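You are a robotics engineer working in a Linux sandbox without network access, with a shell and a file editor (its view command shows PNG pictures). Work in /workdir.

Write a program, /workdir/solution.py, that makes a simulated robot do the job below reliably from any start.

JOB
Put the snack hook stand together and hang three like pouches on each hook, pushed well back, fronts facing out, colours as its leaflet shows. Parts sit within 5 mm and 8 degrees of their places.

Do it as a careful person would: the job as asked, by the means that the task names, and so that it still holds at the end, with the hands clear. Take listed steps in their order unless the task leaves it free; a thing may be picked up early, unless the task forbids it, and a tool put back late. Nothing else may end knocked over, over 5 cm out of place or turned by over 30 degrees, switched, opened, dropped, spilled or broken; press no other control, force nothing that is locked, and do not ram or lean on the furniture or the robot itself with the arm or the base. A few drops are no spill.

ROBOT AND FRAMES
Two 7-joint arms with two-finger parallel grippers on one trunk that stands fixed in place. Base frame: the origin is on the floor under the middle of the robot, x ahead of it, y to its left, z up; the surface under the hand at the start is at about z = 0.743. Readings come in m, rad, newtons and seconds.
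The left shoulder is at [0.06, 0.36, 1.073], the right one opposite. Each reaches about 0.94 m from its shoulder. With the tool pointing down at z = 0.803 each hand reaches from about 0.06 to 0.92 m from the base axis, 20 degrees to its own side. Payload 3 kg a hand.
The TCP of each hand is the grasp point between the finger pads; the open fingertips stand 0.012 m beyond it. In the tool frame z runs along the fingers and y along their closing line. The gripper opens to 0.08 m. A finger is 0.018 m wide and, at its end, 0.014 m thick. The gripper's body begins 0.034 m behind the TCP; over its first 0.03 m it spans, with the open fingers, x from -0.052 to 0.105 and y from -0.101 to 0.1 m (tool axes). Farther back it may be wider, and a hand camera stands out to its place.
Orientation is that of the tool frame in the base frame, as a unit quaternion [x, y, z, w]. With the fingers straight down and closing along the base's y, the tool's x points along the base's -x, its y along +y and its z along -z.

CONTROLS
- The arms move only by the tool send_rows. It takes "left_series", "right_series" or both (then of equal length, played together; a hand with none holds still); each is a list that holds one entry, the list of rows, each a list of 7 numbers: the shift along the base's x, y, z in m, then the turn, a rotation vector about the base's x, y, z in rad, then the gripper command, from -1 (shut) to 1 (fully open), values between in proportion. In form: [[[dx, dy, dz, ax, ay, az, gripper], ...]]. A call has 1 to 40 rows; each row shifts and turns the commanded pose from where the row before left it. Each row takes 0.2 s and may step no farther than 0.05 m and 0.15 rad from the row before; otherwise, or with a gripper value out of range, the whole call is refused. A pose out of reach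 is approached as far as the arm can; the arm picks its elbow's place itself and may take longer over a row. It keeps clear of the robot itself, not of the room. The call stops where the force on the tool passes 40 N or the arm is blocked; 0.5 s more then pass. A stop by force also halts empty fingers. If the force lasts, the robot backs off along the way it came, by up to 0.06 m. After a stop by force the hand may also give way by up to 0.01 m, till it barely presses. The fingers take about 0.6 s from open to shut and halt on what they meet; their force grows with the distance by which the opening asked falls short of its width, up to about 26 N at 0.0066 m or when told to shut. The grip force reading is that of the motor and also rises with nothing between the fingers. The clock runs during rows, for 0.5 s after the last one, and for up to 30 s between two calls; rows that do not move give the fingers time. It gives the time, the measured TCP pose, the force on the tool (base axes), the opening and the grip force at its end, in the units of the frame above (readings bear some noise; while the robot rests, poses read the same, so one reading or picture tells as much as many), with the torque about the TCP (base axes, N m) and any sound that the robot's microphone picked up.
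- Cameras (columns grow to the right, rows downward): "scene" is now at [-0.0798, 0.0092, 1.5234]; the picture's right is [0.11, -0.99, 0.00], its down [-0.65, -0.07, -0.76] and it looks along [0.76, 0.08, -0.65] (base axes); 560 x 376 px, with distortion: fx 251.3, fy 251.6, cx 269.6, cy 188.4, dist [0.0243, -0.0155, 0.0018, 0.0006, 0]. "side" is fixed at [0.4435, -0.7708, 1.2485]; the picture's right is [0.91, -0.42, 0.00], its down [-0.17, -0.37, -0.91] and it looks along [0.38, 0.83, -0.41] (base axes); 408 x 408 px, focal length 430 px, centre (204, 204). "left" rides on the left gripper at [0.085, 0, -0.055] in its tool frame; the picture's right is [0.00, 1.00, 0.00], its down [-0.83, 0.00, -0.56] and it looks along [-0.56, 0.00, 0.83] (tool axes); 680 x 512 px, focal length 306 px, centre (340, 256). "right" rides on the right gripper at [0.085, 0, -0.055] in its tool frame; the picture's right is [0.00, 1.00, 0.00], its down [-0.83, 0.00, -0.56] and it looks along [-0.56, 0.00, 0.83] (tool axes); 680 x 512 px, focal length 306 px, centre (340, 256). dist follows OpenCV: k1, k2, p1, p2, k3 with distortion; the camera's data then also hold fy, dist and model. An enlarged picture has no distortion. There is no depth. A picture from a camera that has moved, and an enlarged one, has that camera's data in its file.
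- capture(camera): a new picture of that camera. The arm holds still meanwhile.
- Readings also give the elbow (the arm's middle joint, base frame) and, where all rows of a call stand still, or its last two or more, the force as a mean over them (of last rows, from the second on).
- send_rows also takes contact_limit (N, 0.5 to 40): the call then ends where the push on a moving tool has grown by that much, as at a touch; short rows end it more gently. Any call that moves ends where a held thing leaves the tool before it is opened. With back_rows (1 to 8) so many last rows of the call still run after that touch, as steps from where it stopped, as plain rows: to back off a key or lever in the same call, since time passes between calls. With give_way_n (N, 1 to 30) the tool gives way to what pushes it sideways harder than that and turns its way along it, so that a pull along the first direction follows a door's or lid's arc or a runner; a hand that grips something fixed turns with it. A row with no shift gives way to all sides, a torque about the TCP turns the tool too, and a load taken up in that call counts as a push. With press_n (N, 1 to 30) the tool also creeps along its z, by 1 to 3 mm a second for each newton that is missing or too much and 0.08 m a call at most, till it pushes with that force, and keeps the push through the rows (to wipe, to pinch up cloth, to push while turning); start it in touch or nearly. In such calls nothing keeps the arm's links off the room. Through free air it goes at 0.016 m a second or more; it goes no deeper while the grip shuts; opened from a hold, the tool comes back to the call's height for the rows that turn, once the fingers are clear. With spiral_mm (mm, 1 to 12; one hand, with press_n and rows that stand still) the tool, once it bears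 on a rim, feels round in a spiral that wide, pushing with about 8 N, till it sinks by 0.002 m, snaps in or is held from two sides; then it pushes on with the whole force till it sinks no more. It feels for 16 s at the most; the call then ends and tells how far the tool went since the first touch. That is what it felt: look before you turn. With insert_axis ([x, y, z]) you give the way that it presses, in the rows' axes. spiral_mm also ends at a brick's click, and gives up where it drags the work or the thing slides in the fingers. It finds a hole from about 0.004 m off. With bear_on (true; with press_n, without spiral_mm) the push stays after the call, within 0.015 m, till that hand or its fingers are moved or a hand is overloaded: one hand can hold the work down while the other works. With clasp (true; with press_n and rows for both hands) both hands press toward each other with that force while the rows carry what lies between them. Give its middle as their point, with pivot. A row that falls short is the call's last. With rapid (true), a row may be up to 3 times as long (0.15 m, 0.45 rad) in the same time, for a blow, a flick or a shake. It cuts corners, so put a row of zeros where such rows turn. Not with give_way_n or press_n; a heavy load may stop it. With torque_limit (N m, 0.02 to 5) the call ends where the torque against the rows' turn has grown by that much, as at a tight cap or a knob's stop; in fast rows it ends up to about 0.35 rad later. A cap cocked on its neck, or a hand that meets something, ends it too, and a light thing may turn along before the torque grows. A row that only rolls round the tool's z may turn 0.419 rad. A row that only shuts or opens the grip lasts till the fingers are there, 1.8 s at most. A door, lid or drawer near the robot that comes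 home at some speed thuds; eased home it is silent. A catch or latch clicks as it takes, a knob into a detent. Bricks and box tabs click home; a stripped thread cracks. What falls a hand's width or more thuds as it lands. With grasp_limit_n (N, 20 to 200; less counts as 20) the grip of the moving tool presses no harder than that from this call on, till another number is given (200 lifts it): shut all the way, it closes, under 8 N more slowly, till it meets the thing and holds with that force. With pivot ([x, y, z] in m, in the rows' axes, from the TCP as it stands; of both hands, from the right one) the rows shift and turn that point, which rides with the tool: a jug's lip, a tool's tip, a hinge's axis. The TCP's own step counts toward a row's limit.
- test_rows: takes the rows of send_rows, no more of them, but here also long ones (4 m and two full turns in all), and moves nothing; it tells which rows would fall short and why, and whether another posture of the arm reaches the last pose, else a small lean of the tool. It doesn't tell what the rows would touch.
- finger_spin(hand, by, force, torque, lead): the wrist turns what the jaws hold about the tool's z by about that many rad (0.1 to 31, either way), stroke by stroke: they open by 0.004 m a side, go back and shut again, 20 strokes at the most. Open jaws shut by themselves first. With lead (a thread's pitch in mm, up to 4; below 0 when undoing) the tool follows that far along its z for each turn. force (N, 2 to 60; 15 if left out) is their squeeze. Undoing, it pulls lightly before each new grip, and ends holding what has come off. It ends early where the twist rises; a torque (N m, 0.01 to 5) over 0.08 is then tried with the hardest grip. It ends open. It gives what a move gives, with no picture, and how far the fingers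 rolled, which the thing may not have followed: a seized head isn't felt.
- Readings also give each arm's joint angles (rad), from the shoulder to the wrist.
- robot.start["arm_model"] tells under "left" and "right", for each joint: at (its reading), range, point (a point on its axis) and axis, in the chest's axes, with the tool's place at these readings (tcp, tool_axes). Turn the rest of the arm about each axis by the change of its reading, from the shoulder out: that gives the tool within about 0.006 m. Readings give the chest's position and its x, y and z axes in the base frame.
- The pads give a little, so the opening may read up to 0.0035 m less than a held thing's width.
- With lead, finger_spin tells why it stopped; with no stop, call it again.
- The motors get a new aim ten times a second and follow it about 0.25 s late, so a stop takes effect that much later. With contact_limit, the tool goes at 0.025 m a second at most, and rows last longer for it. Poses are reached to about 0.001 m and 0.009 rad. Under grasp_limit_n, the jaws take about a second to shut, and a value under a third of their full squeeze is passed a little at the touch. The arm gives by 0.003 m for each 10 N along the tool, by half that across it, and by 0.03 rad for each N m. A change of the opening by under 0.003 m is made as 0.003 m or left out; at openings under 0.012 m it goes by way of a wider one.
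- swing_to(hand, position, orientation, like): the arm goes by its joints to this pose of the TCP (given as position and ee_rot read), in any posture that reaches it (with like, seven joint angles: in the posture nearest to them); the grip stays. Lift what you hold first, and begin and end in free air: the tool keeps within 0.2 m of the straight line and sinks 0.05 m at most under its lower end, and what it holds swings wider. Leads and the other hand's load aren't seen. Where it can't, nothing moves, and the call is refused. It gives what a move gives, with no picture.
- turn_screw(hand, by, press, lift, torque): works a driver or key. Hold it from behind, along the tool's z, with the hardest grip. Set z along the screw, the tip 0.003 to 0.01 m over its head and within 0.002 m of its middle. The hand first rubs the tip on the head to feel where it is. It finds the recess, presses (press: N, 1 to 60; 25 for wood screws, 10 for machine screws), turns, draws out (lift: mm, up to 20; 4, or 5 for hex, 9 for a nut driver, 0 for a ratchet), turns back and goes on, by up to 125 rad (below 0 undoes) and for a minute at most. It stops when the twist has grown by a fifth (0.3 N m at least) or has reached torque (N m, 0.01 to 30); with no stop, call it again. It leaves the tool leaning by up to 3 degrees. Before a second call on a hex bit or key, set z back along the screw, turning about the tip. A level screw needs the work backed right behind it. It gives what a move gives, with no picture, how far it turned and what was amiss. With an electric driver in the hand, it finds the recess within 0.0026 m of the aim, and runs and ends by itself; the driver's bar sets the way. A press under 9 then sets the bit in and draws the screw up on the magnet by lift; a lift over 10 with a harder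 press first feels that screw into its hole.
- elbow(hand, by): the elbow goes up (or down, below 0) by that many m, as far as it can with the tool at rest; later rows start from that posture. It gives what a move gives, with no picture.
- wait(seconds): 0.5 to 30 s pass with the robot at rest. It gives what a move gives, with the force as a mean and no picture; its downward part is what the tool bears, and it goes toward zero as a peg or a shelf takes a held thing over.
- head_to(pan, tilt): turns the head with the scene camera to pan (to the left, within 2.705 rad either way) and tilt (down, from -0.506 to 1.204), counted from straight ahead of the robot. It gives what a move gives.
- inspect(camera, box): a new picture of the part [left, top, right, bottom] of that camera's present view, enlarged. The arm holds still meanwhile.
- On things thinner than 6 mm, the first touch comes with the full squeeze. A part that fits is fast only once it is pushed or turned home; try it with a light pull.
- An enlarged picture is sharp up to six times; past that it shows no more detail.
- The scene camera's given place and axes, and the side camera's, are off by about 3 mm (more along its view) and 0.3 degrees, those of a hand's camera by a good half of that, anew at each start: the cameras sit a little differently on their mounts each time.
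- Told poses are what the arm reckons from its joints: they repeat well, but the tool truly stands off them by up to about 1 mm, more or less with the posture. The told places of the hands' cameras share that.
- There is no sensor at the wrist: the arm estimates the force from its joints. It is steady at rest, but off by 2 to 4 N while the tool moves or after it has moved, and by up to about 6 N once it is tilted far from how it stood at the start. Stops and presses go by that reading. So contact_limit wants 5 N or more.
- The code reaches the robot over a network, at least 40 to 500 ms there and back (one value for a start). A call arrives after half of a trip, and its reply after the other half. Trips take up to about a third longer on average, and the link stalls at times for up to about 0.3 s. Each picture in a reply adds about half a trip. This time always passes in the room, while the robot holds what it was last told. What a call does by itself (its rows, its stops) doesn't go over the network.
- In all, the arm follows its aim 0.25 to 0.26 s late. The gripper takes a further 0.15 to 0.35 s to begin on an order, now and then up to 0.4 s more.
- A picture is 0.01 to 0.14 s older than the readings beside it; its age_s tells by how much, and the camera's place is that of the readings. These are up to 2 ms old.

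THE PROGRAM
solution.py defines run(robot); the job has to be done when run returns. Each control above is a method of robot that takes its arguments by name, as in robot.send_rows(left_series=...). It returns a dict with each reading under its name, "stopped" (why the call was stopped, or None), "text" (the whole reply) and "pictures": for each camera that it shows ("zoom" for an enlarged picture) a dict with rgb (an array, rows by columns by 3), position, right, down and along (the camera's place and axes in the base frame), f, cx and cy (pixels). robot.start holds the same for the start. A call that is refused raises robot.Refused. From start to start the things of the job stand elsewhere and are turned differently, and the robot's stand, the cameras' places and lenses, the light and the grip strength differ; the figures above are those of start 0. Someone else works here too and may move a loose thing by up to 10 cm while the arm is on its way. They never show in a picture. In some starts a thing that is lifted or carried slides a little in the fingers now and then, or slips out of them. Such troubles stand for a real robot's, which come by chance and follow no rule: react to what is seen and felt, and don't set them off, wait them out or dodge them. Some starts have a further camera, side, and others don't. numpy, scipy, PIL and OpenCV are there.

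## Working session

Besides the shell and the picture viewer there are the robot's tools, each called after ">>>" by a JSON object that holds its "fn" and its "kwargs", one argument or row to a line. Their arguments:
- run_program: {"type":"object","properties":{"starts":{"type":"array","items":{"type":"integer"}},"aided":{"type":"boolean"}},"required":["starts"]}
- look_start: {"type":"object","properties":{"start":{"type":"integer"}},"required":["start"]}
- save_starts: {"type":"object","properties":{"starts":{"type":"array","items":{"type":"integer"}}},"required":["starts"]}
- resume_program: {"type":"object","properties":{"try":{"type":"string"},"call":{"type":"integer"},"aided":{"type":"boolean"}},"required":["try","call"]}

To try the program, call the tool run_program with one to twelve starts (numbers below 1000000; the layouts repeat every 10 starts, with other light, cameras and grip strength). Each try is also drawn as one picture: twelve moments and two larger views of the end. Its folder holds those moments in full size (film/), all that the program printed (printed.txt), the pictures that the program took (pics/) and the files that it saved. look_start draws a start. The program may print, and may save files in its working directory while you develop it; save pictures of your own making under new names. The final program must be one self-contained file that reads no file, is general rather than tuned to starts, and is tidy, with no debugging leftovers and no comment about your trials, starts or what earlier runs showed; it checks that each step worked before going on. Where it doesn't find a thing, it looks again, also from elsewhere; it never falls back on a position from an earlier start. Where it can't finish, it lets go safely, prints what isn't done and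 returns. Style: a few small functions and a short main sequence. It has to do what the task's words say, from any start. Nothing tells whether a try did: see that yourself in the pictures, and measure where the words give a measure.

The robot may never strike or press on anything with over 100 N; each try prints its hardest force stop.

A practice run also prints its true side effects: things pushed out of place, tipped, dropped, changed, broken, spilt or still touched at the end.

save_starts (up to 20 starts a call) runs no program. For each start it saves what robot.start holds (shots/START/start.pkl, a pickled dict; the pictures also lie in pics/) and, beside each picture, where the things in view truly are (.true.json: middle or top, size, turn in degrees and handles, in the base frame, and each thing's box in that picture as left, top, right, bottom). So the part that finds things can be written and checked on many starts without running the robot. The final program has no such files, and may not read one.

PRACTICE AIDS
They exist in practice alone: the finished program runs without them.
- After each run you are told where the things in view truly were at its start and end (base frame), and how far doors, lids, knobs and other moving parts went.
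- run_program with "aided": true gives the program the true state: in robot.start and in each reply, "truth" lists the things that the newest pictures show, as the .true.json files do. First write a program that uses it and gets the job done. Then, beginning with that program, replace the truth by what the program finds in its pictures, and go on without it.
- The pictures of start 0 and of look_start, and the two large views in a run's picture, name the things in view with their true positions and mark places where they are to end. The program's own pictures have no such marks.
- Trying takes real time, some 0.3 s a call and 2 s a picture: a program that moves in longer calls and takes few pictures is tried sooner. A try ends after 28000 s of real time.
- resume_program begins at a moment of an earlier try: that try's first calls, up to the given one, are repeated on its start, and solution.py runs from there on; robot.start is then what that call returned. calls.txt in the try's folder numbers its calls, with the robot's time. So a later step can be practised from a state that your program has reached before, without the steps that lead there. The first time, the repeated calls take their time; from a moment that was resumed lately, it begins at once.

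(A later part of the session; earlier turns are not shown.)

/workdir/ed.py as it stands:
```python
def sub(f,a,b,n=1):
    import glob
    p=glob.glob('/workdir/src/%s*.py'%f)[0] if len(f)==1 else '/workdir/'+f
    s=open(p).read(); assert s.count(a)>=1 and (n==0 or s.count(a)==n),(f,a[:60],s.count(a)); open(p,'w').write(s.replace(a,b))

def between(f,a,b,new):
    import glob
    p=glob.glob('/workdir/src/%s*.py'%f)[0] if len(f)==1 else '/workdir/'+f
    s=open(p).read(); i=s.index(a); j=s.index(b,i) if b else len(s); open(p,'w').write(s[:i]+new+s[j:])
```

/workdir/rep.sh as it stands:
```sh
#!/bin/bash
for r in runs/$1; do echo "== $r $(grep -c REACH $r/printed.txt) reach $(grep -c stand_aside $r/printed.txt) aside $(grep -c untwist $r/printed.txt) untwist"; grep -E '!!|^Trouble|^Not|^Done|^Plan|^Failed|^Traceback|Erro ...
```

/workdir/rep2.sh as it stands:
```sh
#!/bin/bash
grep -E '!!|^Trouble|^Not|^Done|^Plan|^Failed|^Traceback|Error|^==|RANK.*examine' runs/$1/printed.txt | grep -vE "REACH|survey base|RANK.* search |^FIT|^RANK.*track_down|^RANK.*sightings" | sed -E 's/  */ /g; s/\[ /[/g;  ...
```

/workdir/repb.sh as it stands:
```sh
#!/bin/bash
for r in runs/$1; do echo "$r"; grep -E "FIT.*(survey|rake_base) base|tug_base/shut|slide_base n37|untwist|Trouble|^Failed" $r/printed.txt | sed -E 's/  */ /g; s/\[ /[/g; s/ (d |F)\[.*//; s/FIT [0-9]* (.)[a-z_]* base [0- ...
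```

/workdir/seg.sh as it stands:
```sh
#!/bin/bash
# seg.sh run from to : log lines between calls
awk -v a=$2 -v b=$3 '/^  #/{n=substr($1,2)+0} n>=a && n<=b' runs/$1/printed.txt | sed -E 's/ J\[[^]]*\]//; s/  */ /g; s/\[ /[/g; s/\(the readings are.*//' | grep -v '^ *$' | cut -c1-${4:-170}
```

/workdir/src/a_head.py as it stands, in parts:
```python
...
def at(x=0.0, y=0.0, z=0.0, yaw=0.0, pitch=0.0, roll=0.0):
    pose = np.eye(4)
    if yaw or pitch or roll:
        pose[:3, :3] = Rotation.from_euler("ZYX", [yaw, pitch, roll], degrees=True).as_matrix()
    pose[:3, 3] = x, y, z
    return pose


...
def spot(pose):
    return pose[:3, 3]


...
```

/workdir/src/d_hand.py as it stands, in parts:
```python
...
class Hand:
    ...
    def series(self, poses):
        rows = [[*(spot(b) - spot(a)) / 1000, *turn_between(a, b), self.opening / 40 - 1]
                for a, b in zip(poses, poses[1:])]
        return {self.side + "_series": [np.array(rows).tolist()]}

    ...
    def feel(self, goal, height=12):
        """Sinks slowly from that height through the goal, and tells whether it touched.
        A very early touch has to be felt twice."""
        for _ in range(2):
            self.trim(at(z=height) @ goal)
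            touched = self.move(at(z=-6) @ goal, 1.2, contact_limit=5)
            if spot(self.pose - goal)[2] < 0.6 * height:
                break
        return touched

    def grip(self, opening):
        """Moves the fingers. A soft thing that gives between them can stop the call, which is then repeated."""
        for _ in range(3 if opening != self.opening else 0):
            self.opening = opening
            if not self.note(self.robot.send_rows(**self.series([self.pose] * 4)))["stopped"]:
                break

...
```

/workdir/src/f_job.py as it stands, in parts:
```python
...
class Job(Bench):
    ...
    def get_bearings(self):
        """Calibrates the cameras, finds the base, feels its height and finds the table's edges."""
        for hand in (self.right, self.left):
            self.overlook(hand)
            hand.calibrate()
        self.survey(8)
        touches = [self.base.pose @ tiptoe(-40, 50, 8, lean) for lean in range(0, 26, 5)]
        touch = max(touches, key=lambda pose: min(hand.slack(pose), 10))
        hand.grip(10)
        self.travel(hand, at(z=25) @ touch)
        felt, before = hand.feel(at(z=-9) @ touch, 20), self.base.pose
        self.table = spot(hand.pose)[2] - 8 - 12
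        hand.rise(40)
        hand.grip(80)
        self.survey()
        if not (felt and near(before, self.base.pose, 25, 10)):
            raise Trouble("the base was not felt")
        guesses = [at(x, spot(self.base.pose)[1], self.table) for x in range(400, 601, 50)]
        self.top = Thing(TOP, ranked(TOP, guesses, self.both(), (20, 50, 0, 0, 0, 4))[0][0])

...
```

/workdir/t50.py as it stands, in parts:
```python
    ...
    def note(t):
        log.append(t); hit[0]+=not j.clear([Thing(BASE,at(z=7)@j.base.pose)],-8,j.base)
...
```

>>> {"fn": "run_program", "kwargs": {
  "starts": [120,121,122,123,124,125,126,127,128,129],
  "aided": true
}}

```text
start 120: the program ran to its end; ended at 936 s after 620 calls; force stops 0; side effects: none; picture: runs/051_start120/film.png
truly, at the start (base frame, m): hook stand base middle [0.741, 0.129, 0.765], turned -91.0 degrees; square upright middle [0.65, 0.613, 0.858], turned -79.0 degrees; square upright middle [0.662, 0.554, 0.858], turned -79.0 degrees; cross bar middle [0.913, 0.341, 0.762], turned -104.0 degrees; display hook middle [0.67, 0.424, 0.78], turned -57.0 degrees; pea snack pouch middle [0.733, -0.219, 0.807], turned -81.0 degrees; pea snack pouch middle [0.798, -0.284, 0.807], turned -81.0 degrees; pea snack pouch middle [0.831, -0.131, 0.807], turned -81.0 degrees; display hook middle [0.697, 0.382, 0.78], turned -57.0 degrees; haw sweet pouch middle [0.743, -0.292, 0.807], turned -81.0 degrees; haw sweet pouch middle [0.776, -0.139, 0.807], turned -81.0 degrees; haw sweet pouch middle [0.841, -0.203, 0.807], turned -81.0 degrees; display hook middle [0.725, 0.34, 0.78], turned -57.0 degrees; peanut snack pouch middle [0.722, -0.147, 0.807], turned -81.0 degrees; peanut snack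 pouch middle [0.787, -0.211, 0.807], turned -81.0 degrees; peanut snack pouch middle [0.852, -0.276, 0.807], turned -81.0 degrees
truly, at the end (base frame, m): hook stand base middle [0.738, 0.088, 0.765], turned -88.0 degrees; square upright middle [0.781, 0.224, 0.855], turned -88.0 degrees; square upright middle [0.79, -0.046, 0.855], turned -88.0 degrees; cross bar middle [0.782, 0.089, 0.947], turned 92.0 degrees; display hook middle [0.73, 0.168, 0.941], turned -88.0 degrees; pea snack pouch middle [0.761, 0.17, 0.89], turned -88.0 degrees; pea snack pouch middle [0.744, 0.169, 0.888], turned -88.0 degrees; pea snack pouch middle [0.724, 0.168, 0.885], turned -88.0 degrees; display hook middle [0.733, 0.088, 0.941], turned -88.0 degrees; haw sweet pouch middle [0.764, 0.09, 0.889], turned -88.0 degrees; haw sweet pouch middle [0.746, 0.088, 0.888], turned -88.0 degrees; haw sweet pouch middle [0.727, 0.089, 0.885], turned -88.0 degrees; display hook middle [0.735, 0.008, 0.941], turned -88.0 degrees; peanut snack pouch middle [0.769, 0.01, 0.89], turned -88.0 degrees; peanut snack pouch middle [0.751, 0.01, 0.888], turned -88.0 degrees; peanut snack pouch middle [0.729, 0.008, 0.885], turned -88.0 degrees

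start 121: the program ran to its end; ended at 926 s after 662 calls; force stops 0; side effects: none; picture: runs/051_start121/film.png
truly, at the start (base frame, m): hook stand base middle [0.783, 0.034, 0.759], turned -93.0 degrees; square upright middle [0.74, 0.528, 0.852], turned -64.0 degrees; square upright middle [0.767, 0.474, 0.852], turned -64.0 degrees; cross bar middle [0.923, 0.383, 0.756], turned -68.0 degrees; display hook middle [0.765, 0.353, 0.773], turned -121.0 degrees; pea snack pouch middle [0.745, -0.285, 0.801], turned -101.0 degrees; pea snack pouch middle [0.785, -0.368, 0.801], turned -101.0 degrees; pea snack pouch middle [0.868, -0.236, 0.801], turned -101.0 degrees; display hook middle [0.739, 0.31, 0.773], turned -121.0 degrees; haw sweet pouch middle [0.731, -0.357, 0.801], turned -101.0 degrees; haw sweet pouch middle [0.814, -0.225, 0.801], turned -101.0 degrees; haw sweet pouch middle [0.853, -0.307, 0.801], turned -101.0 degrees; display hook middle [0.713, 0.267, 0.773], turned -121.0 degrees; peanut snack pouch middle [0.76, -0.214, 0.801], turned -101.0 degrees; peanut snack pouch middle [0.799, -0.296, 0.801], turned -101.0 degrees; peanut snack pouch middle [0.839, -0.379, 0.801], turned -101.0 degrees
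truly, at the end (base frame, m): hook stand base middle [0.736, 0.055, 0.759], turned -93.0 degrees; square upright middle [0.791, 0.188, 0.848], turned -93.0 degrees; square upright middle [0.776, -0.082, 0.848], turned -93.0 degrees; cross bar middle [0.78, 0.053, 0.94], turned 87.0 degrees; display hook middle [0.735, 0.135, 0.934], turned -93.0 degrees; pea snack pouch middle [0.764, 0.136, 0.883], turned -92.0 degrees; pea snack pouch middle [0.747, 0.137, 0.881], turned -93.0 degrees; pea snack pouch middle [0.728, 0.137, 0.878], turned -93.0 degrees; display hook middle [0.731, 0.056, 0.934], turned -93.0 degrees; haw sweet pouch middle [0.761, 0.057, 0.883], turned -93.0 degrees; haw sweet pouch middle [0.744, 0.058, 0.881], turned -93.0 degrees; haw sweet pouch middle [0.722, 0.059, 0.878], turned -93.0 degrees; display hook middle [0.727, -0.025, 0.934], turned -93.0 degrees; peanut snack pouch middle [0.757, -0.024, 0.883], turned -93.0 degrees; peanut snack pouch middle [0.74, -0.023, 0.881], turned -93.0 degrees; peanut snack pouch middle [0.719, -0.023, 0.878], turned -93.0 degrees

start 122: the program ran to its end; ended at 791 s after 578 calls; force stops 0; side effects: none; picture: runs/051_start122/film.png
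truly, at the start (base frame, m): hook stand base middle [0.719, 0.016, 0.765], turned -89.0 degrees; square upright middle [0.813, 0.467, 0.858], turned -110.0 degrees; square upright middle [0.792, 0.41, 0.858], turned -110.0 degrees; cross bar middle [0.918, 0.356, 0.762], turned -84.0 degrees; display hook middle [0.751, 0.323, 0.78], turned -100.0 degrees; pea snack pouch middle [0.769, -0.284, 0.807], turned -115.0 degrees; pea snack pouch middle [0.787, -0.373, 0.807], turned -115.0 degrees; pea snack pouch middle [0.899, -0.264, 0.807], turned -115.0 degrees; display hook middle [0.743, 0.273, 0.78], turned -100.0 degrees; haw sweet pouch middle [0.738, -0.35, 0.807], turned -115.0 degrees; haw sweet pouch middle [0.849, -0.241, 0.807], turned -115.0 degrees; haw sweet pouch middle [0.868, -0.331, 0.807], turned -115.0 degrees; display hook middle [0.735, 0.224, 0.78], turned -100.0 degrees; peanut snack pouch middle [0.799, -0.218, 0.807], turned -115.0 degrees; peanut snack pouch middle [0.818, -0.307, 0.807], turned -115.0 degrees; peanut snack pouch middle [0.837, -0.397, 0.807], turned -115.0 degrees
truly, at the end (base frame, m): hook stand base middle [0.719, 0.016, 0.765], turned -89.0 degrees; square upright middle [0.765, 0.151, 0.855], turned -89.0 degrees; square upright middle [0.768, -0.119, 0.855], turned -89.0 degrees; cross bar middle [0.764, 0.017, 0.947], turned 91.0 degrees; display hook middle [0.713, 0.096, 0.941], turned -89.0 degrees; pea snack pouch middle [0.747, 0.099, 0.89], turned -89.0 degrees; pea snack pouch middle [0.729, 0.097, 0.888], turned -89.0 degrees; pea snack pouch middle [0.708, 0.099, 0.885], turned -90.0 degrees; display hook middle [0.714, 0.015, 0.941], turned -89.0 degrees; haw sweet pouch middle [0.747, 0.016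, 0.89], turned -89.0 degrees; haw sweet pouch middle [0.729, 0.016, 0.888], turned -90.0 degrees; haw sweet pouch middle [0.708, 0.015, 0.885], turned -90.0 degrees; display hook middle [0.715, -0.064, 0.941], turned -89.0 degrees; peanut snack pouch middle [0.746, -0.064, 0.89], turned -89.0 degrees; peanut snack pouch middle [0.729, -0.064, 0.888], turned -90.0 degrees; peanut snack pouch middle [0.709, -0.065, 0.885], turned -89.0 degrees

start 123: the program ran to its end; ended at 1403 s after 881 calls; force stops 0; side effects: none; picture: runs/051_start123/film.png
truly, at the start (base frame, m): hook stand base middle [0.815, 0.141, 0.767], turned -82.0 degrees; square upright middle [0.657, 0.586, 0.86], turned -111.0 degrees; square upright middle [0.636, 0.53, 0.86], turned -111.0 degrees; cross bar middle [0.947, 0.402, 0.764], turned -101.0 degrees; display hook middle [0.579, 0.415, 0.781], turned -72.0 degrees; pea snack pouch middle [0.694, -0.189, 0.809], turned -73.0 degrees; pea snack pouch middle [0.768, -0.243, 0.809], turned -73.0 degrees; pea snack pouch middle [0.779, -0.087, 0.809], turned -73.0 degrees; display hook middle [0.594, 0.368, 0.781], turned -72.0 degrees; haw sweet pouch middle [0.715, -0.259, 0.809], turned -73.0 degrees; haw sweet pouch middle [0.726, -0.103, 0.809], turned -73.0 degrees; haw sweet pouch middle [0.8, -0.157, 0.809], turned -73.0 degrees; display hook middle [0.61, 0.32, 0.781], turned -72.0 degrees; peanut snack pouch middle [0.673, -0.119, 0.809], turned -73.0 degrees; peanut snack pouch middle [0.747, -0.173, 0.809], turned -73.0 degrees; peanut snack pouch middle [0.821, -0.227, 0.809], turned -73.0 degrees
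truly, at the end (base frame, m): hook stand base middle [0.717, 0.132, 0.767], turned -87.0 degrees; square upright middle [0.757, 0.269, 0.856], turned -87.0 degrees; square upright middle [0.771, -0.001, 0.856], turned -87.0 degrees; cross bar middle [0.761, 0.134, 0.948], turned -87.0 degrees; display hook middle [0.707, 0.211, 0.943], turned -87.0 degrees; pea snack pouch middle [0.736, 0.215, 0.891], turned -87.0 degrees; pea snack pouch middle [0.718, 0.213, 0.889], turned -87.0 degrees; pea snack pouch middle [0.7, 0.211, 0.887], turned -87.0 degrees; display hook middle [0.711, 0.131, 0.943], turned -87.0 degrees; haw sweet pouch middle [0.741, 0.135, 0.891], turned -87.0 degrees; haw sweet pouch middle [0.724, 0.132, 0.889], turned -87.0 degrees; haw sweet pouch middle [0.703, 0.13, 0.887], turned -87.0 degrees; display hook middle [0.716, 0.051, 0.943], turned -87.0 degrees; peanut snack pouch middle [0.746, 0.053, 0.891], turned -87.0 degrees; peanut snack pouch middle [0.728, 0.052, 0.889], turned -87.0 degrees; peanut snack pouch middle [0.707, 0.051, 0.886], turned -87.0 degrees

start 124: the program ran to its end; ended at 906 s after 680 calls; force stops 0; side effects: none; picture: runs/051_start124/film.png
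truly, at the start (base frame, m): hook stand base middle [0.808, 0.138, 0.753], turned -90.0 degrees; square upright middle [0.734, 0.606, 0.846], turned -108.0 degrees; square upright middle [0.715, 0.549, 0.846], turned -108.0 degrees; cross bar middle [0.846, 0.477, 0.75], turned -81.0 degrees; display hook middle [0.67, 0.455, 0.767], turned -82.0 degrees; pea snack pouch middle [0.657, -0.177, 0.795], turned -88.0 degrees; pea snack pouch middle [0.715, -0.248, 0.795], turned -88.0 degrees; pea snack pouch middle [0.765, -0.101, 0.795], turned -88.0 degrees; display hook middle [0.677, 0.405, 0.767], turned -82.0 degrees; haw sweet pouch middle [0.66, -0.25, 0.795], turned -88.0 degrees; haw sweet pouch middle [0.71, -0.102, 0.795], turned -88.0 degrees; haw sweet pouch middle [0.767, -0.173, 0.795], turned -88.0 degrees; display hook middle [0.684, 0.356, 0.767], turned -82.0 degrees; peanut snack pouch middle [0.655, -0.104, 0.795], turned -88.0 degrees; peanut snack pouch middle [0.712, -0.175, 0.795], turned -88.0 degrees; peanut snack pouch middle [0.77, -0.246, 0.795], turned -88.0 degrees
truly, at the end (base frame, m): hook stand base middle [0.708, 0.137, 0.753], turned -86.0 degrees; square upright middle [0.746, 0.274, 0.842], turned -86.0 degrees; square upright middle [0.765, 0.005, 0.842], turned -86.0 degrees; cross bar middle [0.753, 0.139, 0.934], turned -86.0 degrees; display hook middle [0.697, 0.215, 0.928], turned -86.0 degrees; pea snack pouch middle [0.727, 0.22, 0.877], turned -86.0 degrees; pea snack pouch middle [0.71, 0.217, 0.875], turned -86.0 degrees; pea snack pouch middle [0.69, 0.215, 0.873], turned -86.0 degrees; display hook middle [0.703, 0.136, 0.928], turned -86.0 degrees; haw sweet pouch middle [0.733, 0.139, 0.877], turned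 -86.0 degrees; haw sweet pouch middle [0.716, 0.137, 0.875], turned -86.0 degrees; haw sweet pouch middle [0.694, 0.135, 0.872], turned -86.0 degrees; display hook middle [0.709, 0.056, 0.928], turned -86.0 degrees; peanut snack pouch middle [0.738, 0.059, 0.877], turned -86.0 degrees; peanut snack pouch middle [0.72, 0.057, 0.875], turned -86.0 degrees; peanut snack pouch middle [0.7, 0.056, 0.872], turned -86.0 degrees

start 125: the program ran to its end; ended at 844 s after 634 calls; force stops 0; side effects: none; picture: runs/051_start125/film.png
truly, at the start (base frame, m): hook stand base middle [0.751, 0.128, 0.764], turned -84.0 degrees; square upright middle [0.538, 0.449, 0.857], turned -72.0 degrees; square upright middle [0.556, 0.392, 0.857], turned -72.0 degrees; cross bar middle [0.876, 0.328, 0.761], turned -70.0 degrees; display hook middle [0.697, 0.419, 0.779], turned -70.0 degrees; pea snack pouch middle [0.69, -0.236, 0.806], turned -84.0 degrees; pea snack pouch middle [0.752, -0.303, 0.806], turned -84.0 degrees; pea snack pouch middle [0.793, -0.153, 0.806], turned -84.0 degrees; display hook middle [0.714, 0.372, 0.779], turned -70.0 degrees; haw sweet pouch middle [0.697, -0.308, 0.806], turned -84.0 degrees; haw sweet pouch middle [0.738, -0.158, 0.806], turned -84.0 degrees; haw sweet pouch middle [0.8, -0.226, 0.806], turned -84.0 degrees; display hook middle [0.73, 0.325, 0.779], turned -70.0 degrees; peanut snack pouch middle [0.684, -0.163, 0.806], turned -84.0 degrees; peanut snack pouch middle [0.745, -0.231, 0.806], turned -84.0 degrees; peanut snack pouch middle [0.806, -0.298, 0.806], turned -84.0 degrees
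truly, at the end (base frame, m): hook stand base middle [0.745, 0.087, 0.764], turned -87.0 degrees; square upright middle [0.784, 0.225, 0.854], turned -87.0 degrees; square upright middle [0.8, -0.044, 0.854], turned -87.0 degrees; cross bar middle [0.789, 0.09, 0.946], turned -87.0 degrees; display hook middle [0.735, 0.167, 0.94], turned -87.0 degrees; pea snack pouch middle [0.764, 0.169, 0.888], turned -87.0 degrees; pea snack pouch middle [0.746, 0.169, 0.886], turned -87.0 degrees; pea snack pouch middle [0.726, 0.166, 0.884], turned -87.0 degrees; display hook middle [0.739, 0.088, 0.94], turned -87.0 degrees; haw sweet pouch middle [0.768, 0.09, 0.888], turned -86.0 degrees; haw sweet pouch middle [0.751, 0.089, 0.886], turned -87.0 degrees; haw sweet pouch middle [0.73, 0.087, 0.884], turned -87.0 degrees; display hook middle [0.744, 0.007, 0.94], turned -87.0 degrees; peanut snack pouch middle [0.774, 0.009, 0.888], turned -87.0 degrees; peanut snack pouch middle [0.757, 0.008, 0.886], turned -87.0 degrees; peanut snack pouch middle [0.735, 0.007, 0.884], turned -87.0 degrees

start 126: the program ran to its end; ended at 984 s after 607 calls; force stops 0; side effects: none; picture: runs/051_start126/film.png
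truly, at the start (base frame, m): hook stand base middle [0.772, 0.027, 0.76], turned -92.0 degrees; square upright middle [0.781, 0.536, 0.853], turned -108.0 degrees; square upright middle [0.762, 0.479, 0.853], turned -108.0 degrees; cross bar middle [0.886, 0.425, 0.757], turned -86.0 degrees; display hook middle [0.692, 0.344, 0.774], turned -69.0 degrees; pea snack pouch middle [0.765, -0.284, 0.802], turned -110.0 degrees; pea snack pouch middle [0.792, -0.372, 0.802], turned -110.0 degrees; pea snack pouch middle [0.894, -0.254, 0.802], turned -110.0 degrees; display hook middle [0.71, 0.297, 0.774], turned -69.0 degrees; haw sweet pouch middle [0.74, -0.353, 0.802], turned -110.0 degrees; haw sweet pouch middle [0.842, -0.235, 0.802], turned -110.0 degrees; haw sweet pouch middle [0.869, -0.322, 0.802], turned -110.0 degrees; display hook middle [0.728, 0.251, 0.774], turned -69.0 degrees; peanut snack pouch middle [0.791, -0.216, 0.802], turned -110.0 degrees; peanut snack pouch middle [0.817, -0.303, 0.802], turned -110.0 degrees; peanut snack pouch middle [0.843, -0.391, 0.802], turned -110.0 degrees
truly, at the end (base frame, m): hook stand base middle [0.734, 0.052, 0.76], turned -91.0 degrees; square upright middle [0.784, 0.185, 0.849], turned -91.0 degrees; square upright middle [0.779, -0.085, 0.849], turned -91.0 degrees; cross bar middle [0.778, 0.05, 0.942], turned 89.0 degrees; display hook middle [0.73, 0.131, 0.936], turned -91.0 degrees; pea snack pouch middle [0.761, 0.129, 0.884], turned -92.0 degrees; pea snack pouch middle [0.743, 0.131, 0.882], turned -92.0 degrees; pea snack pouch middle [0.724, 0.132, 0.88], turned -92.0 degrees; display hook middle [0.729, 0.052, 0.936], turned -91.0 degrees; haw sweet pouch middle [0.761, 0.051, 0.885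], turned -92.0 degrees; haw sweet pouch middle [0.743, 0.05, 0.883], turned -92.0 degrees; haw sweet pouch middle [0.722, 0.051, 0.88], turned -92.0 degrees; display hook middle [0.727, -0.029, 0.936], turned -91.0 degrees; peanut snack pouch middle [0.757, -0.031, 0.884], turned -92.0 degrees; peanut snack pouch middle [0.739, -0.03, 0.882], turned -92.0 degrees; peanut snack pouch middle [0.718, -0.029, 0.88], turned -91.0 degrees

start 127: the program ran to its end; ended at 897 s after 584 calls; force stops 0; side effects: none; picture: runs/051_start127/film.png
truly, at the start (base frame, m): hook stand base middle [0.713, 0.061, 0.764], turned -73.0 degrees; square upright middle [0.711, 0.561, 0.857], turned -83.0 degrees; square upright middle [0.718, 0.501, 0.857], turned -83.0 degrees; cross bar middle [0.926, 0.33, 0.761], turned -92.0 degrees; display hook middle [0.669, 0.372, 0.778], turned -94.0 degrees; pea snack pouch middle [0.716, -0.286, 0.806], turned -91.0 degrees; pea snack pouch middle [0.769, -0.361, 0.806], turned -91.0 degrees; pea snack pouch middle [0.828, -0.216, 0.806], turned -91.0 degrees; display hook middle [0.665, 0.322, 0.778], turned -94.0 degrees; haw sweet pouch middle [0.714, -0.359, 0.806], turned -91.0 degrees; haw sweet pouch middle [0.773, -0.215, 0.806], turned -91.0 degrees; haw sweet pouch middle [0.826, -0.289, 0.806], turned -91.0 degrees; display hook middle [0.662, 0.272, 0.778], turned -94.0 degrees; peanut snack pouch middle [0.718, -0.213, 0.806], turned -91.0 degrees; peanut snack pouch middle [0.771, -0.288, 0.806], turned -91.0 degrees; peanut snack pouch middle [0.824, -0.362, 0.806], turned -91.0 degrees
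truly, at the end (base frame, m): hook stand base middle [0.713, 0.061, 0.764], turned -73.0 degrees; square upright middle [0.719, 0.203, 0.853], turned -73.0 degrees; square upright middle [0.797, -0.056, 0.853], turned -73.0 degrees; cross bar middle [0.755, 0.073, 0.945], turned 107.0 degrees; display hook middle [0.685, 0.135, 0.939], turned -73.0 degrees; pea snack pouch middle [0.714, 0.145, 0.888], turned -73.0 degrees; pea snack pouch middle [0.697, 0.14, 0.886], turned -73.0 degrees; pea snack pouch middle [0.679, 0.133, 0.883], turned -73.0 degrees; display hook middle [0.708, 0.058, 0.939], turned -73.0 degrees; haw sweet pouch middle [0.738, 0.07, 0.888], turned -73.0 degrees; haw sweet pouch middle [0.721, 0.064, 0.886], turned -73.0 degrees; haw sweet pouch middle [0.702, 0.057, 0.883], turned -73.0 degrees; display hook middle [0.731, -0.019, 0.939], turned -73.0 degrees; peanut snack pouch middle [0.761, -0.009, 0.888], turned -73.0 degrees; peanut snack pouch middle [0.744, -0.013, 0.886], turned -74.0 degrees; peanut snack pouch middle [0.725, -0.019, 0.883], turned -73.0 degrees

start 128: the program ran to its end; ended at 1607 s after 721 calls; force stops 0; side effects: none; picture: runs/051_start128/film.png
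truly, at the start (base frame, m): hook stand base middle [0.793, -0.021, 0.754], turned -82.0 degrees; square upright middle [0.651, 0.46, 0.847], turned -106.0 degrees; square upright middle [0.635, 0.403, 0.847], turned -106.0 degrees; cross bar middle [0.794, 0.347, 0.751], turned -97.0 degrees; display hook middle [0.669, 0.317, 0.768], turned -93.0 degrees; pea snack pouch middle [0.712, -0.341, 0.796], turned -77.0 degrees; pea snack pouch middle [0.782, -0.4, 0.796], turned -77.0 degrees; pea snack pouch middle [0.803, -0.245, 0.796], turned -77.0 degrees; display hook middle [0.667, 0.267, 0.768], turned -93.0 degrees; haw sweet pouch middle [0.729, -0.412, 0.796], turned -77.0 degrees; haw sweet pouch middle [0.75, -0.258, 0.796], turned -77.0 degrees; haw sweet pouch middle [0.819, -0.316, 0.796], turned -77.0 degrees; display hook middle [0.665, 0.217, 0.768], turned -93.0 degrees; peanut snack pouch middle [0.696, -0.27, 0.796], turned -77.0 degrees; peanut snack pouch middle [0.766, -0.329, 0.796], turned -77.0 degrees; peanut snack pouch middle [0.836, -0.388, 0.796], turned -77.0 degrees
truly, at the end (base frame, m): hook stand base middle [0.702, -0.009, 0.754], turned -86.0 degrees; square upright middle [0.651, 0.46, 0.847], turned -106.0 degrees; square upright middle [0.761, -0.141, 0.843], turned -86.0 degrees; cross bar middle [0.581, 0.075, 0.751], turned 90.0 degrees; display hook middle [0.669, 0.317, 0.768], turned -93.0 degrees; pea snack pouch middle [0.712, -0.341, 0.796], turned -77.0 degrees; pea snack pouch middle [0.782, -0.4, 0.796], turned -77.0 degrees; pea snack pouch middle [0.803, -0.245, 0.796], turned -77.0 degrees; display hook middle [0.667, 0.267, 0.768], turned -93.0 degrees; haw sweet pouch middle [0.729, -0.412, 0.796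], turned -77.0 degrees; haw sweet pouch middle [0.75, -0.258, 0.796], turned -77.0 degrees; haw sweet pouch middle [0.819, -0.316, 0.796], turned -77.0 degrees; display hook middle [0.665, 0.217, 0.768], turned -93.0 degrees; peanut snack pouch middle [0.696, -0.27, 0.796], turned -77.0 degrees; peanut snack pouch middle [0.766, -0.329, 0.796], turned -77.0 degrees; peanut snack pouch middle [0.836, -0.388, 0.796], turned -77.0 degrees

start 129: the program ran to its end; ended at 996 s after 608 calls; force stops 0; side effects: none; picture: runs/051_start129/film.png
truly, at the start (base frame, m): hook stand base middle [0.781, 0.002, 0.749], turned -98.0 degrees; square upright middle [0.688, 0.448, 0.842], turned -99.0 degrees; square upright middle [0.679, 0.388, 0.842], turned -99.0 degrees; cross bar middle [0.909, 0.331, 0.746], turned -99.0 degrees; display hook middle [0.756, 0.319, 0.764], turned -87.0 degrees; pea snack pouch middle [0.768, -0.332, 0.791], turned -113.0 degrees; pea snack pouch middle [0.788, -0.421, 0.791], turned -114.0 degrees; pea snack pouch middle [0.898, -0.309, 0.791], turned -113.0 degrees; display hook middle [0.758, 0.269, 0.764], turned -87.0 degrees; haw sweet pouch middle [0.738, -0.398, 0.791], turned -113.0 degrees; haw sweet pouch middle [0.847, -0.287, 0.791], turned -113.0 degrees; haw sweet pouch middle [0.868, -0.376, 0.791], turned -113.0 degrees; display hook middle [0.76, 0.219, 0.764], turned -87.0 degrees; peanut snack pouch middle [0.797, -0.265, 0.791], turned -113.0 degrees; peanut snack pouch middle [0.818, -0.354, 0.791], turned -113.0 degrees; peanut snack pouch middle [0.839, -0.443, 0.791], turned -114.0 degrees
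truly, at the end (base frame, m): hook stand base middle [0.723, 0.037, 0.749], turned -94.0 degrees; square upright middle [0.779, 0.168, 0.839], turned -94.0 degrees; square upright middle [0.761, -0.101, 0.839], turned -94.0 degrees; cross bar middle [0.767, 0.034, 0.931], turned 86.0 degrees; display hook middle [0.723, 0.118, 0.925], turned -94.0 degrees; pea snack pouch middle [0.755, 0.117, 0.874], turned -94.0 degrees; pea snack pouch middle [0.737, 0.117, 0.872], turned -94.0 degrees; pea snack pouch middle [0.717, 0.119, 0.869], turned -94.0 degrees; display hook middle [0.717, 0.037, 0.925], turned -94.0 degrees; haw sweet pouch middle [0.75, 0.037, 0.874], turned -94.0 degrees; haw sweet pouch middle [0.732, 0.037, 0.872], turned -94.0 degrees; haw sweet pouch middle [0.712, 0.038, 0.869], turned -94.0 degrees; display hook middle [0.712, -0.043, 0.925], turned -94.0 degrees; peanut snack pouch middle [0.745, -0.043, 0.874], turned -93.0 degrees; peanut snack pouch middle [0.728, -0.042, 0.872], turned -94.0 degrees; peanut snack pouch middle [0.707, -0.041, 0.869], turned -94.0 degrees
```

```bash
cd /workdir; ./rep.sh '051*' 130 | head -60; ./repb.sh '051_start12[348]' | cut -c1-330
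```

```text
== runs/051_start120 0 reach 13 aside 3 untwist
Plan #103 10s cross bar left w35 from [914. 341. 14.] tilt 1 tool 25 -> [620. 225.] yaw 0 tilt 0 tool 26
Done. 0
== runs/051_start121 0 reach 17 aside 2 untwist
Plan #98 9s cross bar left w35 from [922. 383. 13.] tilt 0 tool 27 -> [620. 375.] yaw 0 tilt 0 tool 27
Plan #179 6s hook left w11 from [712. 266. 25.] tilt 1 tool 36 -> [660. 450.] yaw -89 tilt 0 tool 36
Done. 0
== runs/051_start122 0 reach 12 aside 0 untwist
Plan #67 10s cross bar left w35 from [918. 357. 14.] tilt 0 tool 27 -> [660. 375.] yaw -29 tilt 0 tool 26
FIT 34 pick upright 0.79 err[7. -1.1 0. -1.2 0. 0. ] tilt 0 !!OFF
FIT 98 push_back red pouch 0.61 err[3.7 -2.1 -2.7 3. 1.4 0.9] tilt 1 !!OFF
FIT 108 push_back red pouch 0.64 err[3.9 -2.5 -2.6 3. 1.1 1.7] tilt 2 !!OFF
Done. 0
== runs/051_start123 0 reach 27 aside 4 untwist
FIT 38 pick upright 0.86 err[-5. -0.1 0.7 -0.1 0. 0. ] tilt 0 !!OFF
Plan #132 9s cross bar left w35 from [947. 404. 11.] tilt 1 tool 44 -> [580. 75.] yaw 0 tilt 0 tool 44
Trouble with bringing the cross bar within reach: the grasp missed the cross bar
Plan #162 8s cross bar left w35 from [913. 322. 11.] tilt 0 tool 26 -> [780. 450.] yaw 180 tilt 0 tool 26
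FIT 58 pick upright 0.87 err[-4.9 0.4 0.7 -0.5 0. 0. ] tilt 0 !!OFF
FIT 71 seat cross bar 0.68 err[1.5 3.9 1.8 0.1 -2.8 0. ] tilt 0 !!OFF
FIT 72 pick hook 0.81 err[-0.8 4.2 1.8 -0.1 -0. -0. ] tilt 2 !!OFF
FIT 75 seat hook 0.79 err[-1.8 4.6 1.6 -0.1 -0.5 -0.8] tilt 0 !!OFF
 #277 436s L mount/fetch/travel n10 p[707.9 157.1 993.7] F[-0.5 -0.2 -1.3] w0.0 J[0.1 0.4 0.2 1.7 0.4 0.9 -1.5] STOP !!stopped in 
Plan #302 13s hook left w28 from [635. 206. 7.] tilt 89 tool 1 -> [620. 225.] yaw -150 tilt 89 tool 8
Plan #332 9s hook right w11 from [618. 224. 8.] tilt 71 tool 26 -> [580. 225.] yaw -89 tilt 0 tool 45
 #342 584s R make_ready/shift/rise n5 p[584.3 183.8 798.3] F[-0.7 -1.7 -0.8] w0.0 J[0.4 1. 0.4 1.3 0.2 0.8 -1.5] STOP !!stopped in
Plan #365 11s hook right w11 from [619. 225. 7.] tilt 72 tool 27 -> [580. 225.] yaw -89 tilt 0 tool 44
 #625 1025s R attempt/hang_pouch/thread n4 p[624.7 6.8 945.7] F[-0.2 -1.9 -0.6] w0.0 J[0.9 0.5 -0.4 1.8 0.6 0.8 -1.5] STOP !!stopp
Plan #650 9s yellow pouch left w2 from [628. -60. 30.] tilt 90 tool 39 -> [620. -300.] yaw 0 tilt 0 tool 54
RANK 142 sightings yellow pouch 2s 0.42 0.41 0.25 0.23 0.21 err[0.6 -0.6 -1.4 -177.5 -2.4 -0.5] tilt 0 !!OFF
RANK 143 sightings yellow pouch 2s 0.41 0.41 0.36 0.36 0.16 err[0.4 -0.5 -1.3 -177.5 -2.3 -0.4] tilt 0 !!OFF
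FIT 159 push_back yellow pouch 0.63 err[1.5 2.6 -4.8 -0. -1.7 -0.2] tilt 3 !!OFF
FIT 164 push_back red pouch 0.62 err[3. -0.2 -4.1 4.4 -0. 1.6] tilt 2 !!OFF
FIT 169 push_back green pouch 0.64 err[1.2 1.1 -4.6 1.1 -0.2 1.5] tilt 2 !!OFF
Done. 0
== runs/051_start124 0 reach 18 aside 3 untwist
Plan #131 9s cross bar left w35 from [845. 477. 13.] tilt 0 tool 0 -> [580. 525.] yaw 0 tilt 0 tool 0
Trouble with pouch 2 green 0: the hook's tip is not where it should be
Done. 0
== runs/051_start125 0 reach 18 aside 3 untwist
Plan #101 9s cross bar left w35 from [875. 330. 12.] tilt 0 tool 8 -> [620. 300.] yaw 180 tilt 0 tool 8
FIT 40 seat upright 0.79 err[-2.7 0.2 4.7 0. 0.8 0.2] tilt 1 !!OFF
Done. 0
== runs/051_start126 0 reach 12 aside 2 untwist
Plan #96 9s cross bar left w35 from [885. 425. 12.] tilt 0 tool 18 -> [620. 225.] yaw 0 tilt 0 tool 18
Done. 0
== runs/051_start127 0 reach 10 aside 1 untwist
Plan #64 10s cross bar left w35 from [926. 329. 15.] tilt 0 tool 27 -> [580. 225.] yaw 0 tilt 0 tool 26
FIT 54 register cross bar 0.83 err[0.1 5.3 -1.5 -0.5 0. 0. ] tilt 0 !!OFF
Done. 0
== runs/051_start128 0 reach 37 aside 3 untwist
FIT 21 hover base 0.75 err[1.5 3.3 5.9 0.1 0. 0. ] tilt 0 !!OFF
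FIT 22 rake_base base 0.80 err[0.8 2.7 5.9 -0.1 0. 0. ] tilt 0 !!OFF
FIT 23 hover base 0.77 err[0.8 -5.6 5.9 -0.3 0. 0. ] tilt 0 !!OFF
FIT 24 rake_base base 0.86 err[1.2 3.2 5.9 -0.4 0. 0. ] tilt 0 !!OFF
FIT 25 hover base 0.73 err[1.2 4.1 5.9 -0.3 0. 0. ] tilt 0 !!OFF
FIT 26 rake_base base 0.80 err[1.4 3.5 5.9 0.2 0. 0. ] tilt 0 !!OFF
FIT 27 hover base 0.71 err[1.2 3.6 5.9 0.3 0. 0. ] tilt 0 !!OFF
FIT 28 rake_base base 0.80 err[1.7 3.2 5.9 -0.1 0. 0. ] tilt 0 !!OFF
FIT 29 hover base 0.68 err[1.5 3.8 5.9 -0.1 0. 0. ] tilt 0 !!OFF
runs/051_start123
s(814 142 7) s(813 142 7) r(804 138 7) r(794 137 6) r(782 136 6) r(766 134 5) r(746 133 5) r(716 130 3) s(714 133 2) T: the grasp missed the cross bar s(714 133 2) T: the hook slipped out of the fingers s(714 133 2) T: the hook slipped out of the fingers s(714 132 3)  #387 untwist right T: the yellow pouch slipped out of the fin
runs/051_start124
s(806 139 -0) s(807 138 -0) r(800 139 1) r(791 139 2) r(779 139 3) r(762 138 3) r(737 138 4) r(707 135 4) s(707 137 3) T: the hook's tip is not where it should be  #424 untwist left  #670 untwist left  #675 untwist right 
runs/051_start128
s(791 -20 8) s(789 -20 8) r(793 -18 7) r(789 -18 6) r(788 -18 6) r(786 -18 5) r(782 -18 4) slide s(716 -14 4) slide s(699 -9 3) s(699 -9 4)  #177 untwist left T: the cross bar slipped out of the fingers s(698 -9 4)  #297 untwist right T: the cross bar would not stand up s(698 -9 3) T: the cross bar would not stand up s(698 -9 3)
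```

```bash
cd /workdir && ./seg.sh 051_start128 8 24 170 | grep -E "feel|survey base|rise"; ./rep2.sh 051_start128 120 | grep -v RANK | sed -n 6,14p; echo; for r in runs/0[345]*; do grep -m1 -A12 -E "get_bearings/(grip|rise)" $r/printed.txt | grep -m1 "FIT.*survey base" | sed -E 's/.*err\[ *//; s/\].*//' | awk '{printf "%s ",$3}'; done; echo; for r in runs/0[345]*; do grep -q "== finding the base" $r/printed.txt && grep -m1 "FIT.*survey base" $r/printed.txt | sed -E 's/.*err\[ *//; s/\].*//' | awk '{printf "%s ",$3}'; done
```

```text
 #10 13s L get_bearings/feel/trim n2 p[743.1 22.7 768.7] F[1.2 3.6 0.8] w9.9 
 #11 14s L get_bearings/feel/trim n1 p[744. 23.4 769. ] F[0.2 3.4 -1.3] w9.9 
 #12 15s L get_bearings/feel/trim n1 p[745.1 22.9 770.1] F[-0.3 2.1 -1.9] w9.9 
 #13 17s L attempt/get_bearings/feel n23 p[745.2 22.8 761.7] F[1.2 0.1 0.3] w9.9 STOP touch 
 #14 18s L get_bearings/feel/trim n1 p[743.8 22.9 769.3] F[1.3 2.2 -0.1] w9.9 
 #15 21s L attempt/get_bearings/feel n22 p[744.7 22.6 760.9] F[0.9 1.7 3.4] w9.9 STOP touch 
 #16 22s L attempt/get_bearings/rise n2 p[743.7 22.9 800.5] F[0.7 1.8 -0.8] w9.9 
FIT 6 survey base 0.86 at [789.6 -20.7 740.9 8.3 0. 0. ] d [0. -0.2 0. 0. 0. 0. ] err[-3.3 0.8 5.9 0.3 0. 0. ] tilt 0 !!OFF
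== bringing the cross bar within reach #171 297s
Plan #184 8s cross bar left w35 from [794 346 8] tilt 0 tool 0 -> [780 375] yaw 180 tilt 0 tool 0
 #193 353s L shift/put_down/travel n1 p[779 295 814]: the held thing left the tool
Plan #217 10s cross bar left w35 from [785 363 8] tilt 0 tool 0 -> [580 150] yaw 0 tilt 0 tool 0
Plan #246 7s cross bar left w35 from [579 150 8] tilt 0 tool 0 -> [580 75] yaw 0 tilt 0 tool 0
Plan #274 8s cross bar left w35 from [580 74 8] tilt 0 tool 0 -> [580 0] yaw 0 tilt 0 tool 0
Plan #298 11s cross bar left w35 from [580 1 7] tilt 0 tool 0 -> [580 75] yaw 0 tilt 0 tool 0
Plan #327 8s cross bar left w35 from [584 76 7] tilt 0 tool 0 -> [580 150] yaw 0 tilt 0 tool 0
Plan #355 8s cross bar left w35 from [580 151 8] tilt 0 tool 0 -> [580 75] yaw 0 tilt 0 tool 0

0.4 0.8 1. 0.1 0.4 1.5 0.2 0.5 0.1 0.8 0.9 1.3 0.4 0. 0.5 0.3 -0.1 0.4 0.8 0.1 1.1 0. -1. 0.8 0.2 0.2 1.7 -0.5 1. 0.4 0.7 1.1 0.4 1.9 0. 0.3 1.7 0.6 0.8 0.5 0. 5.9 0.5 
4.8 3.6 2. 3. 2.5 3.1 0.8 0.2 1. 3. 3.6 0.5 0.6 0.9 0.5 2.2 3.6 3.9 3.2 5. 2.2 5.2 4.6 3.5 1.1 2.1 4.4 2.6 4.8 3.3 1.1 4.2 1.1 4.2 2.9 1.3 1.1 2.4 1.1 2.1 2.2 0.1 1. 1.5 2. 3.4 -0.1 1.7 1.7 0.1 0.9 2.3 3.5 1.2 2. 1.7 2. 2.7 4.2 1.3 2.4 -1.1 3.9 0.7 2.1 2.2 0.8 6.6 3.6 -0.3 -0.1 1.8 -0.6 0.2 2.1 3.4 3.4 
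```

```bash
cd /workdir && python - <<'E'
from ed import *
sub('d','''    def grip(self, opening):''','''    def bear_down(self):
        """Presses lightly on what is under the fingertips, and tells whether anything is."""
        reply = self.robot.send_rows(**self.series([self.pose] * 9), press_n=12, insert_axis=[0, 0, -1])
        return self.note(reply)[self.side + "_force"][2] > 6

    def grip(self, opening):''')
sub('d','1.2, contact_limit=5)','1.2, contact_limit=6)')
sub('e','1.2, contact_limit=5)','1.2, contact_limit=6)')
sub('f','''        felt, before = hand.feel(at(z=-9) @ touch, 20), self.base.pose
        self.table = spot(hand.pose)[2] - 8 - 12
''','''        felt, before = hand.feel(at(z=-9) @ touch, 24) and hand.bear_down(), self.base.pose
        self.table = spot(before + hand.pose - touch)[2]
''')
E
grep -B4 -A1 "^Trouble" runs/051_start124/printed.txt | sed -E 's/ J\[[^]]*\]//; s/  */ /g; s/ at \[[^]]*\]//' | cut -c1-170;  cat runs/051*/printed.txt | grep "FIT.*tip" | awk '{print $6}' | sort -n | head -20 | tr '\n' ' '; sed -n '/^def fit/,/^def search/p' src/c_see.py
```

```text
 #358 499s R attempt/hang_pouch/thread n4 p[655.6 199.1 928.7] F[-4.9 -1. 0.7] w2.0 
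 #359 500s R attempt/hang_pouch/thread n4 p[670. 200.1 930. ] F[-7.3 -1.1 0.4] w2.0 
FIT 89 thread hook's tip 0.47 d [-0.6 0. -0. 1.7 3.2 0. ] err[-27.2 3.4 -4.2 -1.3 -1.6 0.1] tilt 0 !!OFF
 #362 503s R attempt/hang_pouch/thread n9 p[607.5 196.2 927.1] F[ 1.4 -0.6 -1.4] w2.0 
Trouble with pouch 2 green 0: the hook's tip is not where it should be
Regroup #362
0.47 0.62 0.62 0.62 0.62 0.64 0.65 0.65 0.66 0.66 0.67 0.68 0.69 0.70 0.70 0.70 0.71 0.71 0.71 0.72 def fit(shape, guess, views, doubt, wary=False):
    """The pose near the guess whose silhouette suits the views best, and how well (0 to 1)."""
    rng = np.random.default_rng(0)
    doubt = np.array(doubt, float)
    grain = min(norm(view.eye - spot(guess)) / view.focal for view in views)
    pose, best, scatter = guess, np.zeros(6), np.eye(6)
    for width in np.geomspace(max(1.5 * doubt[:3].max(), 3 * grain), max(0.8, 2 * grain), 3):
        sights = []
        for view in views:
            pairs = shape.outline(width, 1200, carry(inv(pose), view.eye))
            pairs = pairs[:, view.shows(carry(pose, pairs[0])) & view.shows(carry(pose, pairs[1]), shape.tint)]
            sights += [(view, pairs)] * (pairs.size > 0)
        count = sum(pairs.shape[1] for _, pairs in sights)
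        if count < 20:
            return guess, 0.0
        for _ in range(6):
            tries = rng.multivariate_normal(best, scatter, 300)
            poses = around(guess, tries * doubt, shape.pivot)
            scores = sum(match(shape, poses, *sight, wary) for sight in sights) / count
            elite = np.argsort(0.004 * (tries ** 2).sum(1) - scores)[:40]
            spread, best = tries[elite] - best, tries[elite[:15]].mean(0)
            scatter = 1.5 * spread.T @ spread / len(elite) + 1e-4 * np.eye(6)
        pose = around(guess, best[None] * doubt, shape.pivot)[0]
        scatter = 4 * scatter + 0.03 * np.eye(6)
    return pose, float(scores[elite[0]])


def refit(shape, guess, views, doubt):
    pose, score = fit(shape, guess, views, doubt)
    if score < shape.proof:
        raise Trouble(f"the {shape.name} is not where it should be")
    return pose


def register(view, shape, pose, point):
    """Shifts the view to show a fixed thing just at that pose, which cancels its errors at the point."""
    seen, score = fit(shape, pose, [view], (2, 2, 1, 0, 0, 0.3))
    if score > shape.proof:
        view.eye = view.eye + point - carry(seen @ inv(pose), point)
    return score > shape.proof


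def shortlist(shape, poses, views, width, count, spacing=30):
    """The best few of many poses, no two of them at the same spot."""
    (inner, outer), scores = shape.outline(width, 160), np.zeros(len(poses))
    for view in views:
        image = view.spare(shape.tint)
        for some in np.array_split(np.arange(len(poses)), 100):
            scores[some] += (read(image, view.project(poses[some], inner))
                             - read(image, view.project(poses[some], outer))).sum(1)
    middles = poses[:, :3, :3] @ shape.pivot + poses[:, :3, 3]
    for _ in range(count):
        yield poses[scores.argmax()]
        scores[norm(middles - middles[scores.argmax()], axis=1) < spacing] = -np.inf


def ranked(shape, guesses, views, doubt):
    """The fits from these guesses, best first; what is largely hidden counts for less."""
    fits, body = [], shape.outline(1, 160)[0]
    for guess in guesses:
        pose, score = fit(shape, guess, views, doubt, wary=True)
        shown = np.mean([view.shows(carry(pose, body)) for view in views])
        fits.append((pose, score * min(1, 1.5 * shown)))
    return sorted(fits, key=lambda item: -item[1])


def search(shape, views, z, y_range, count=1, step=8):
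```

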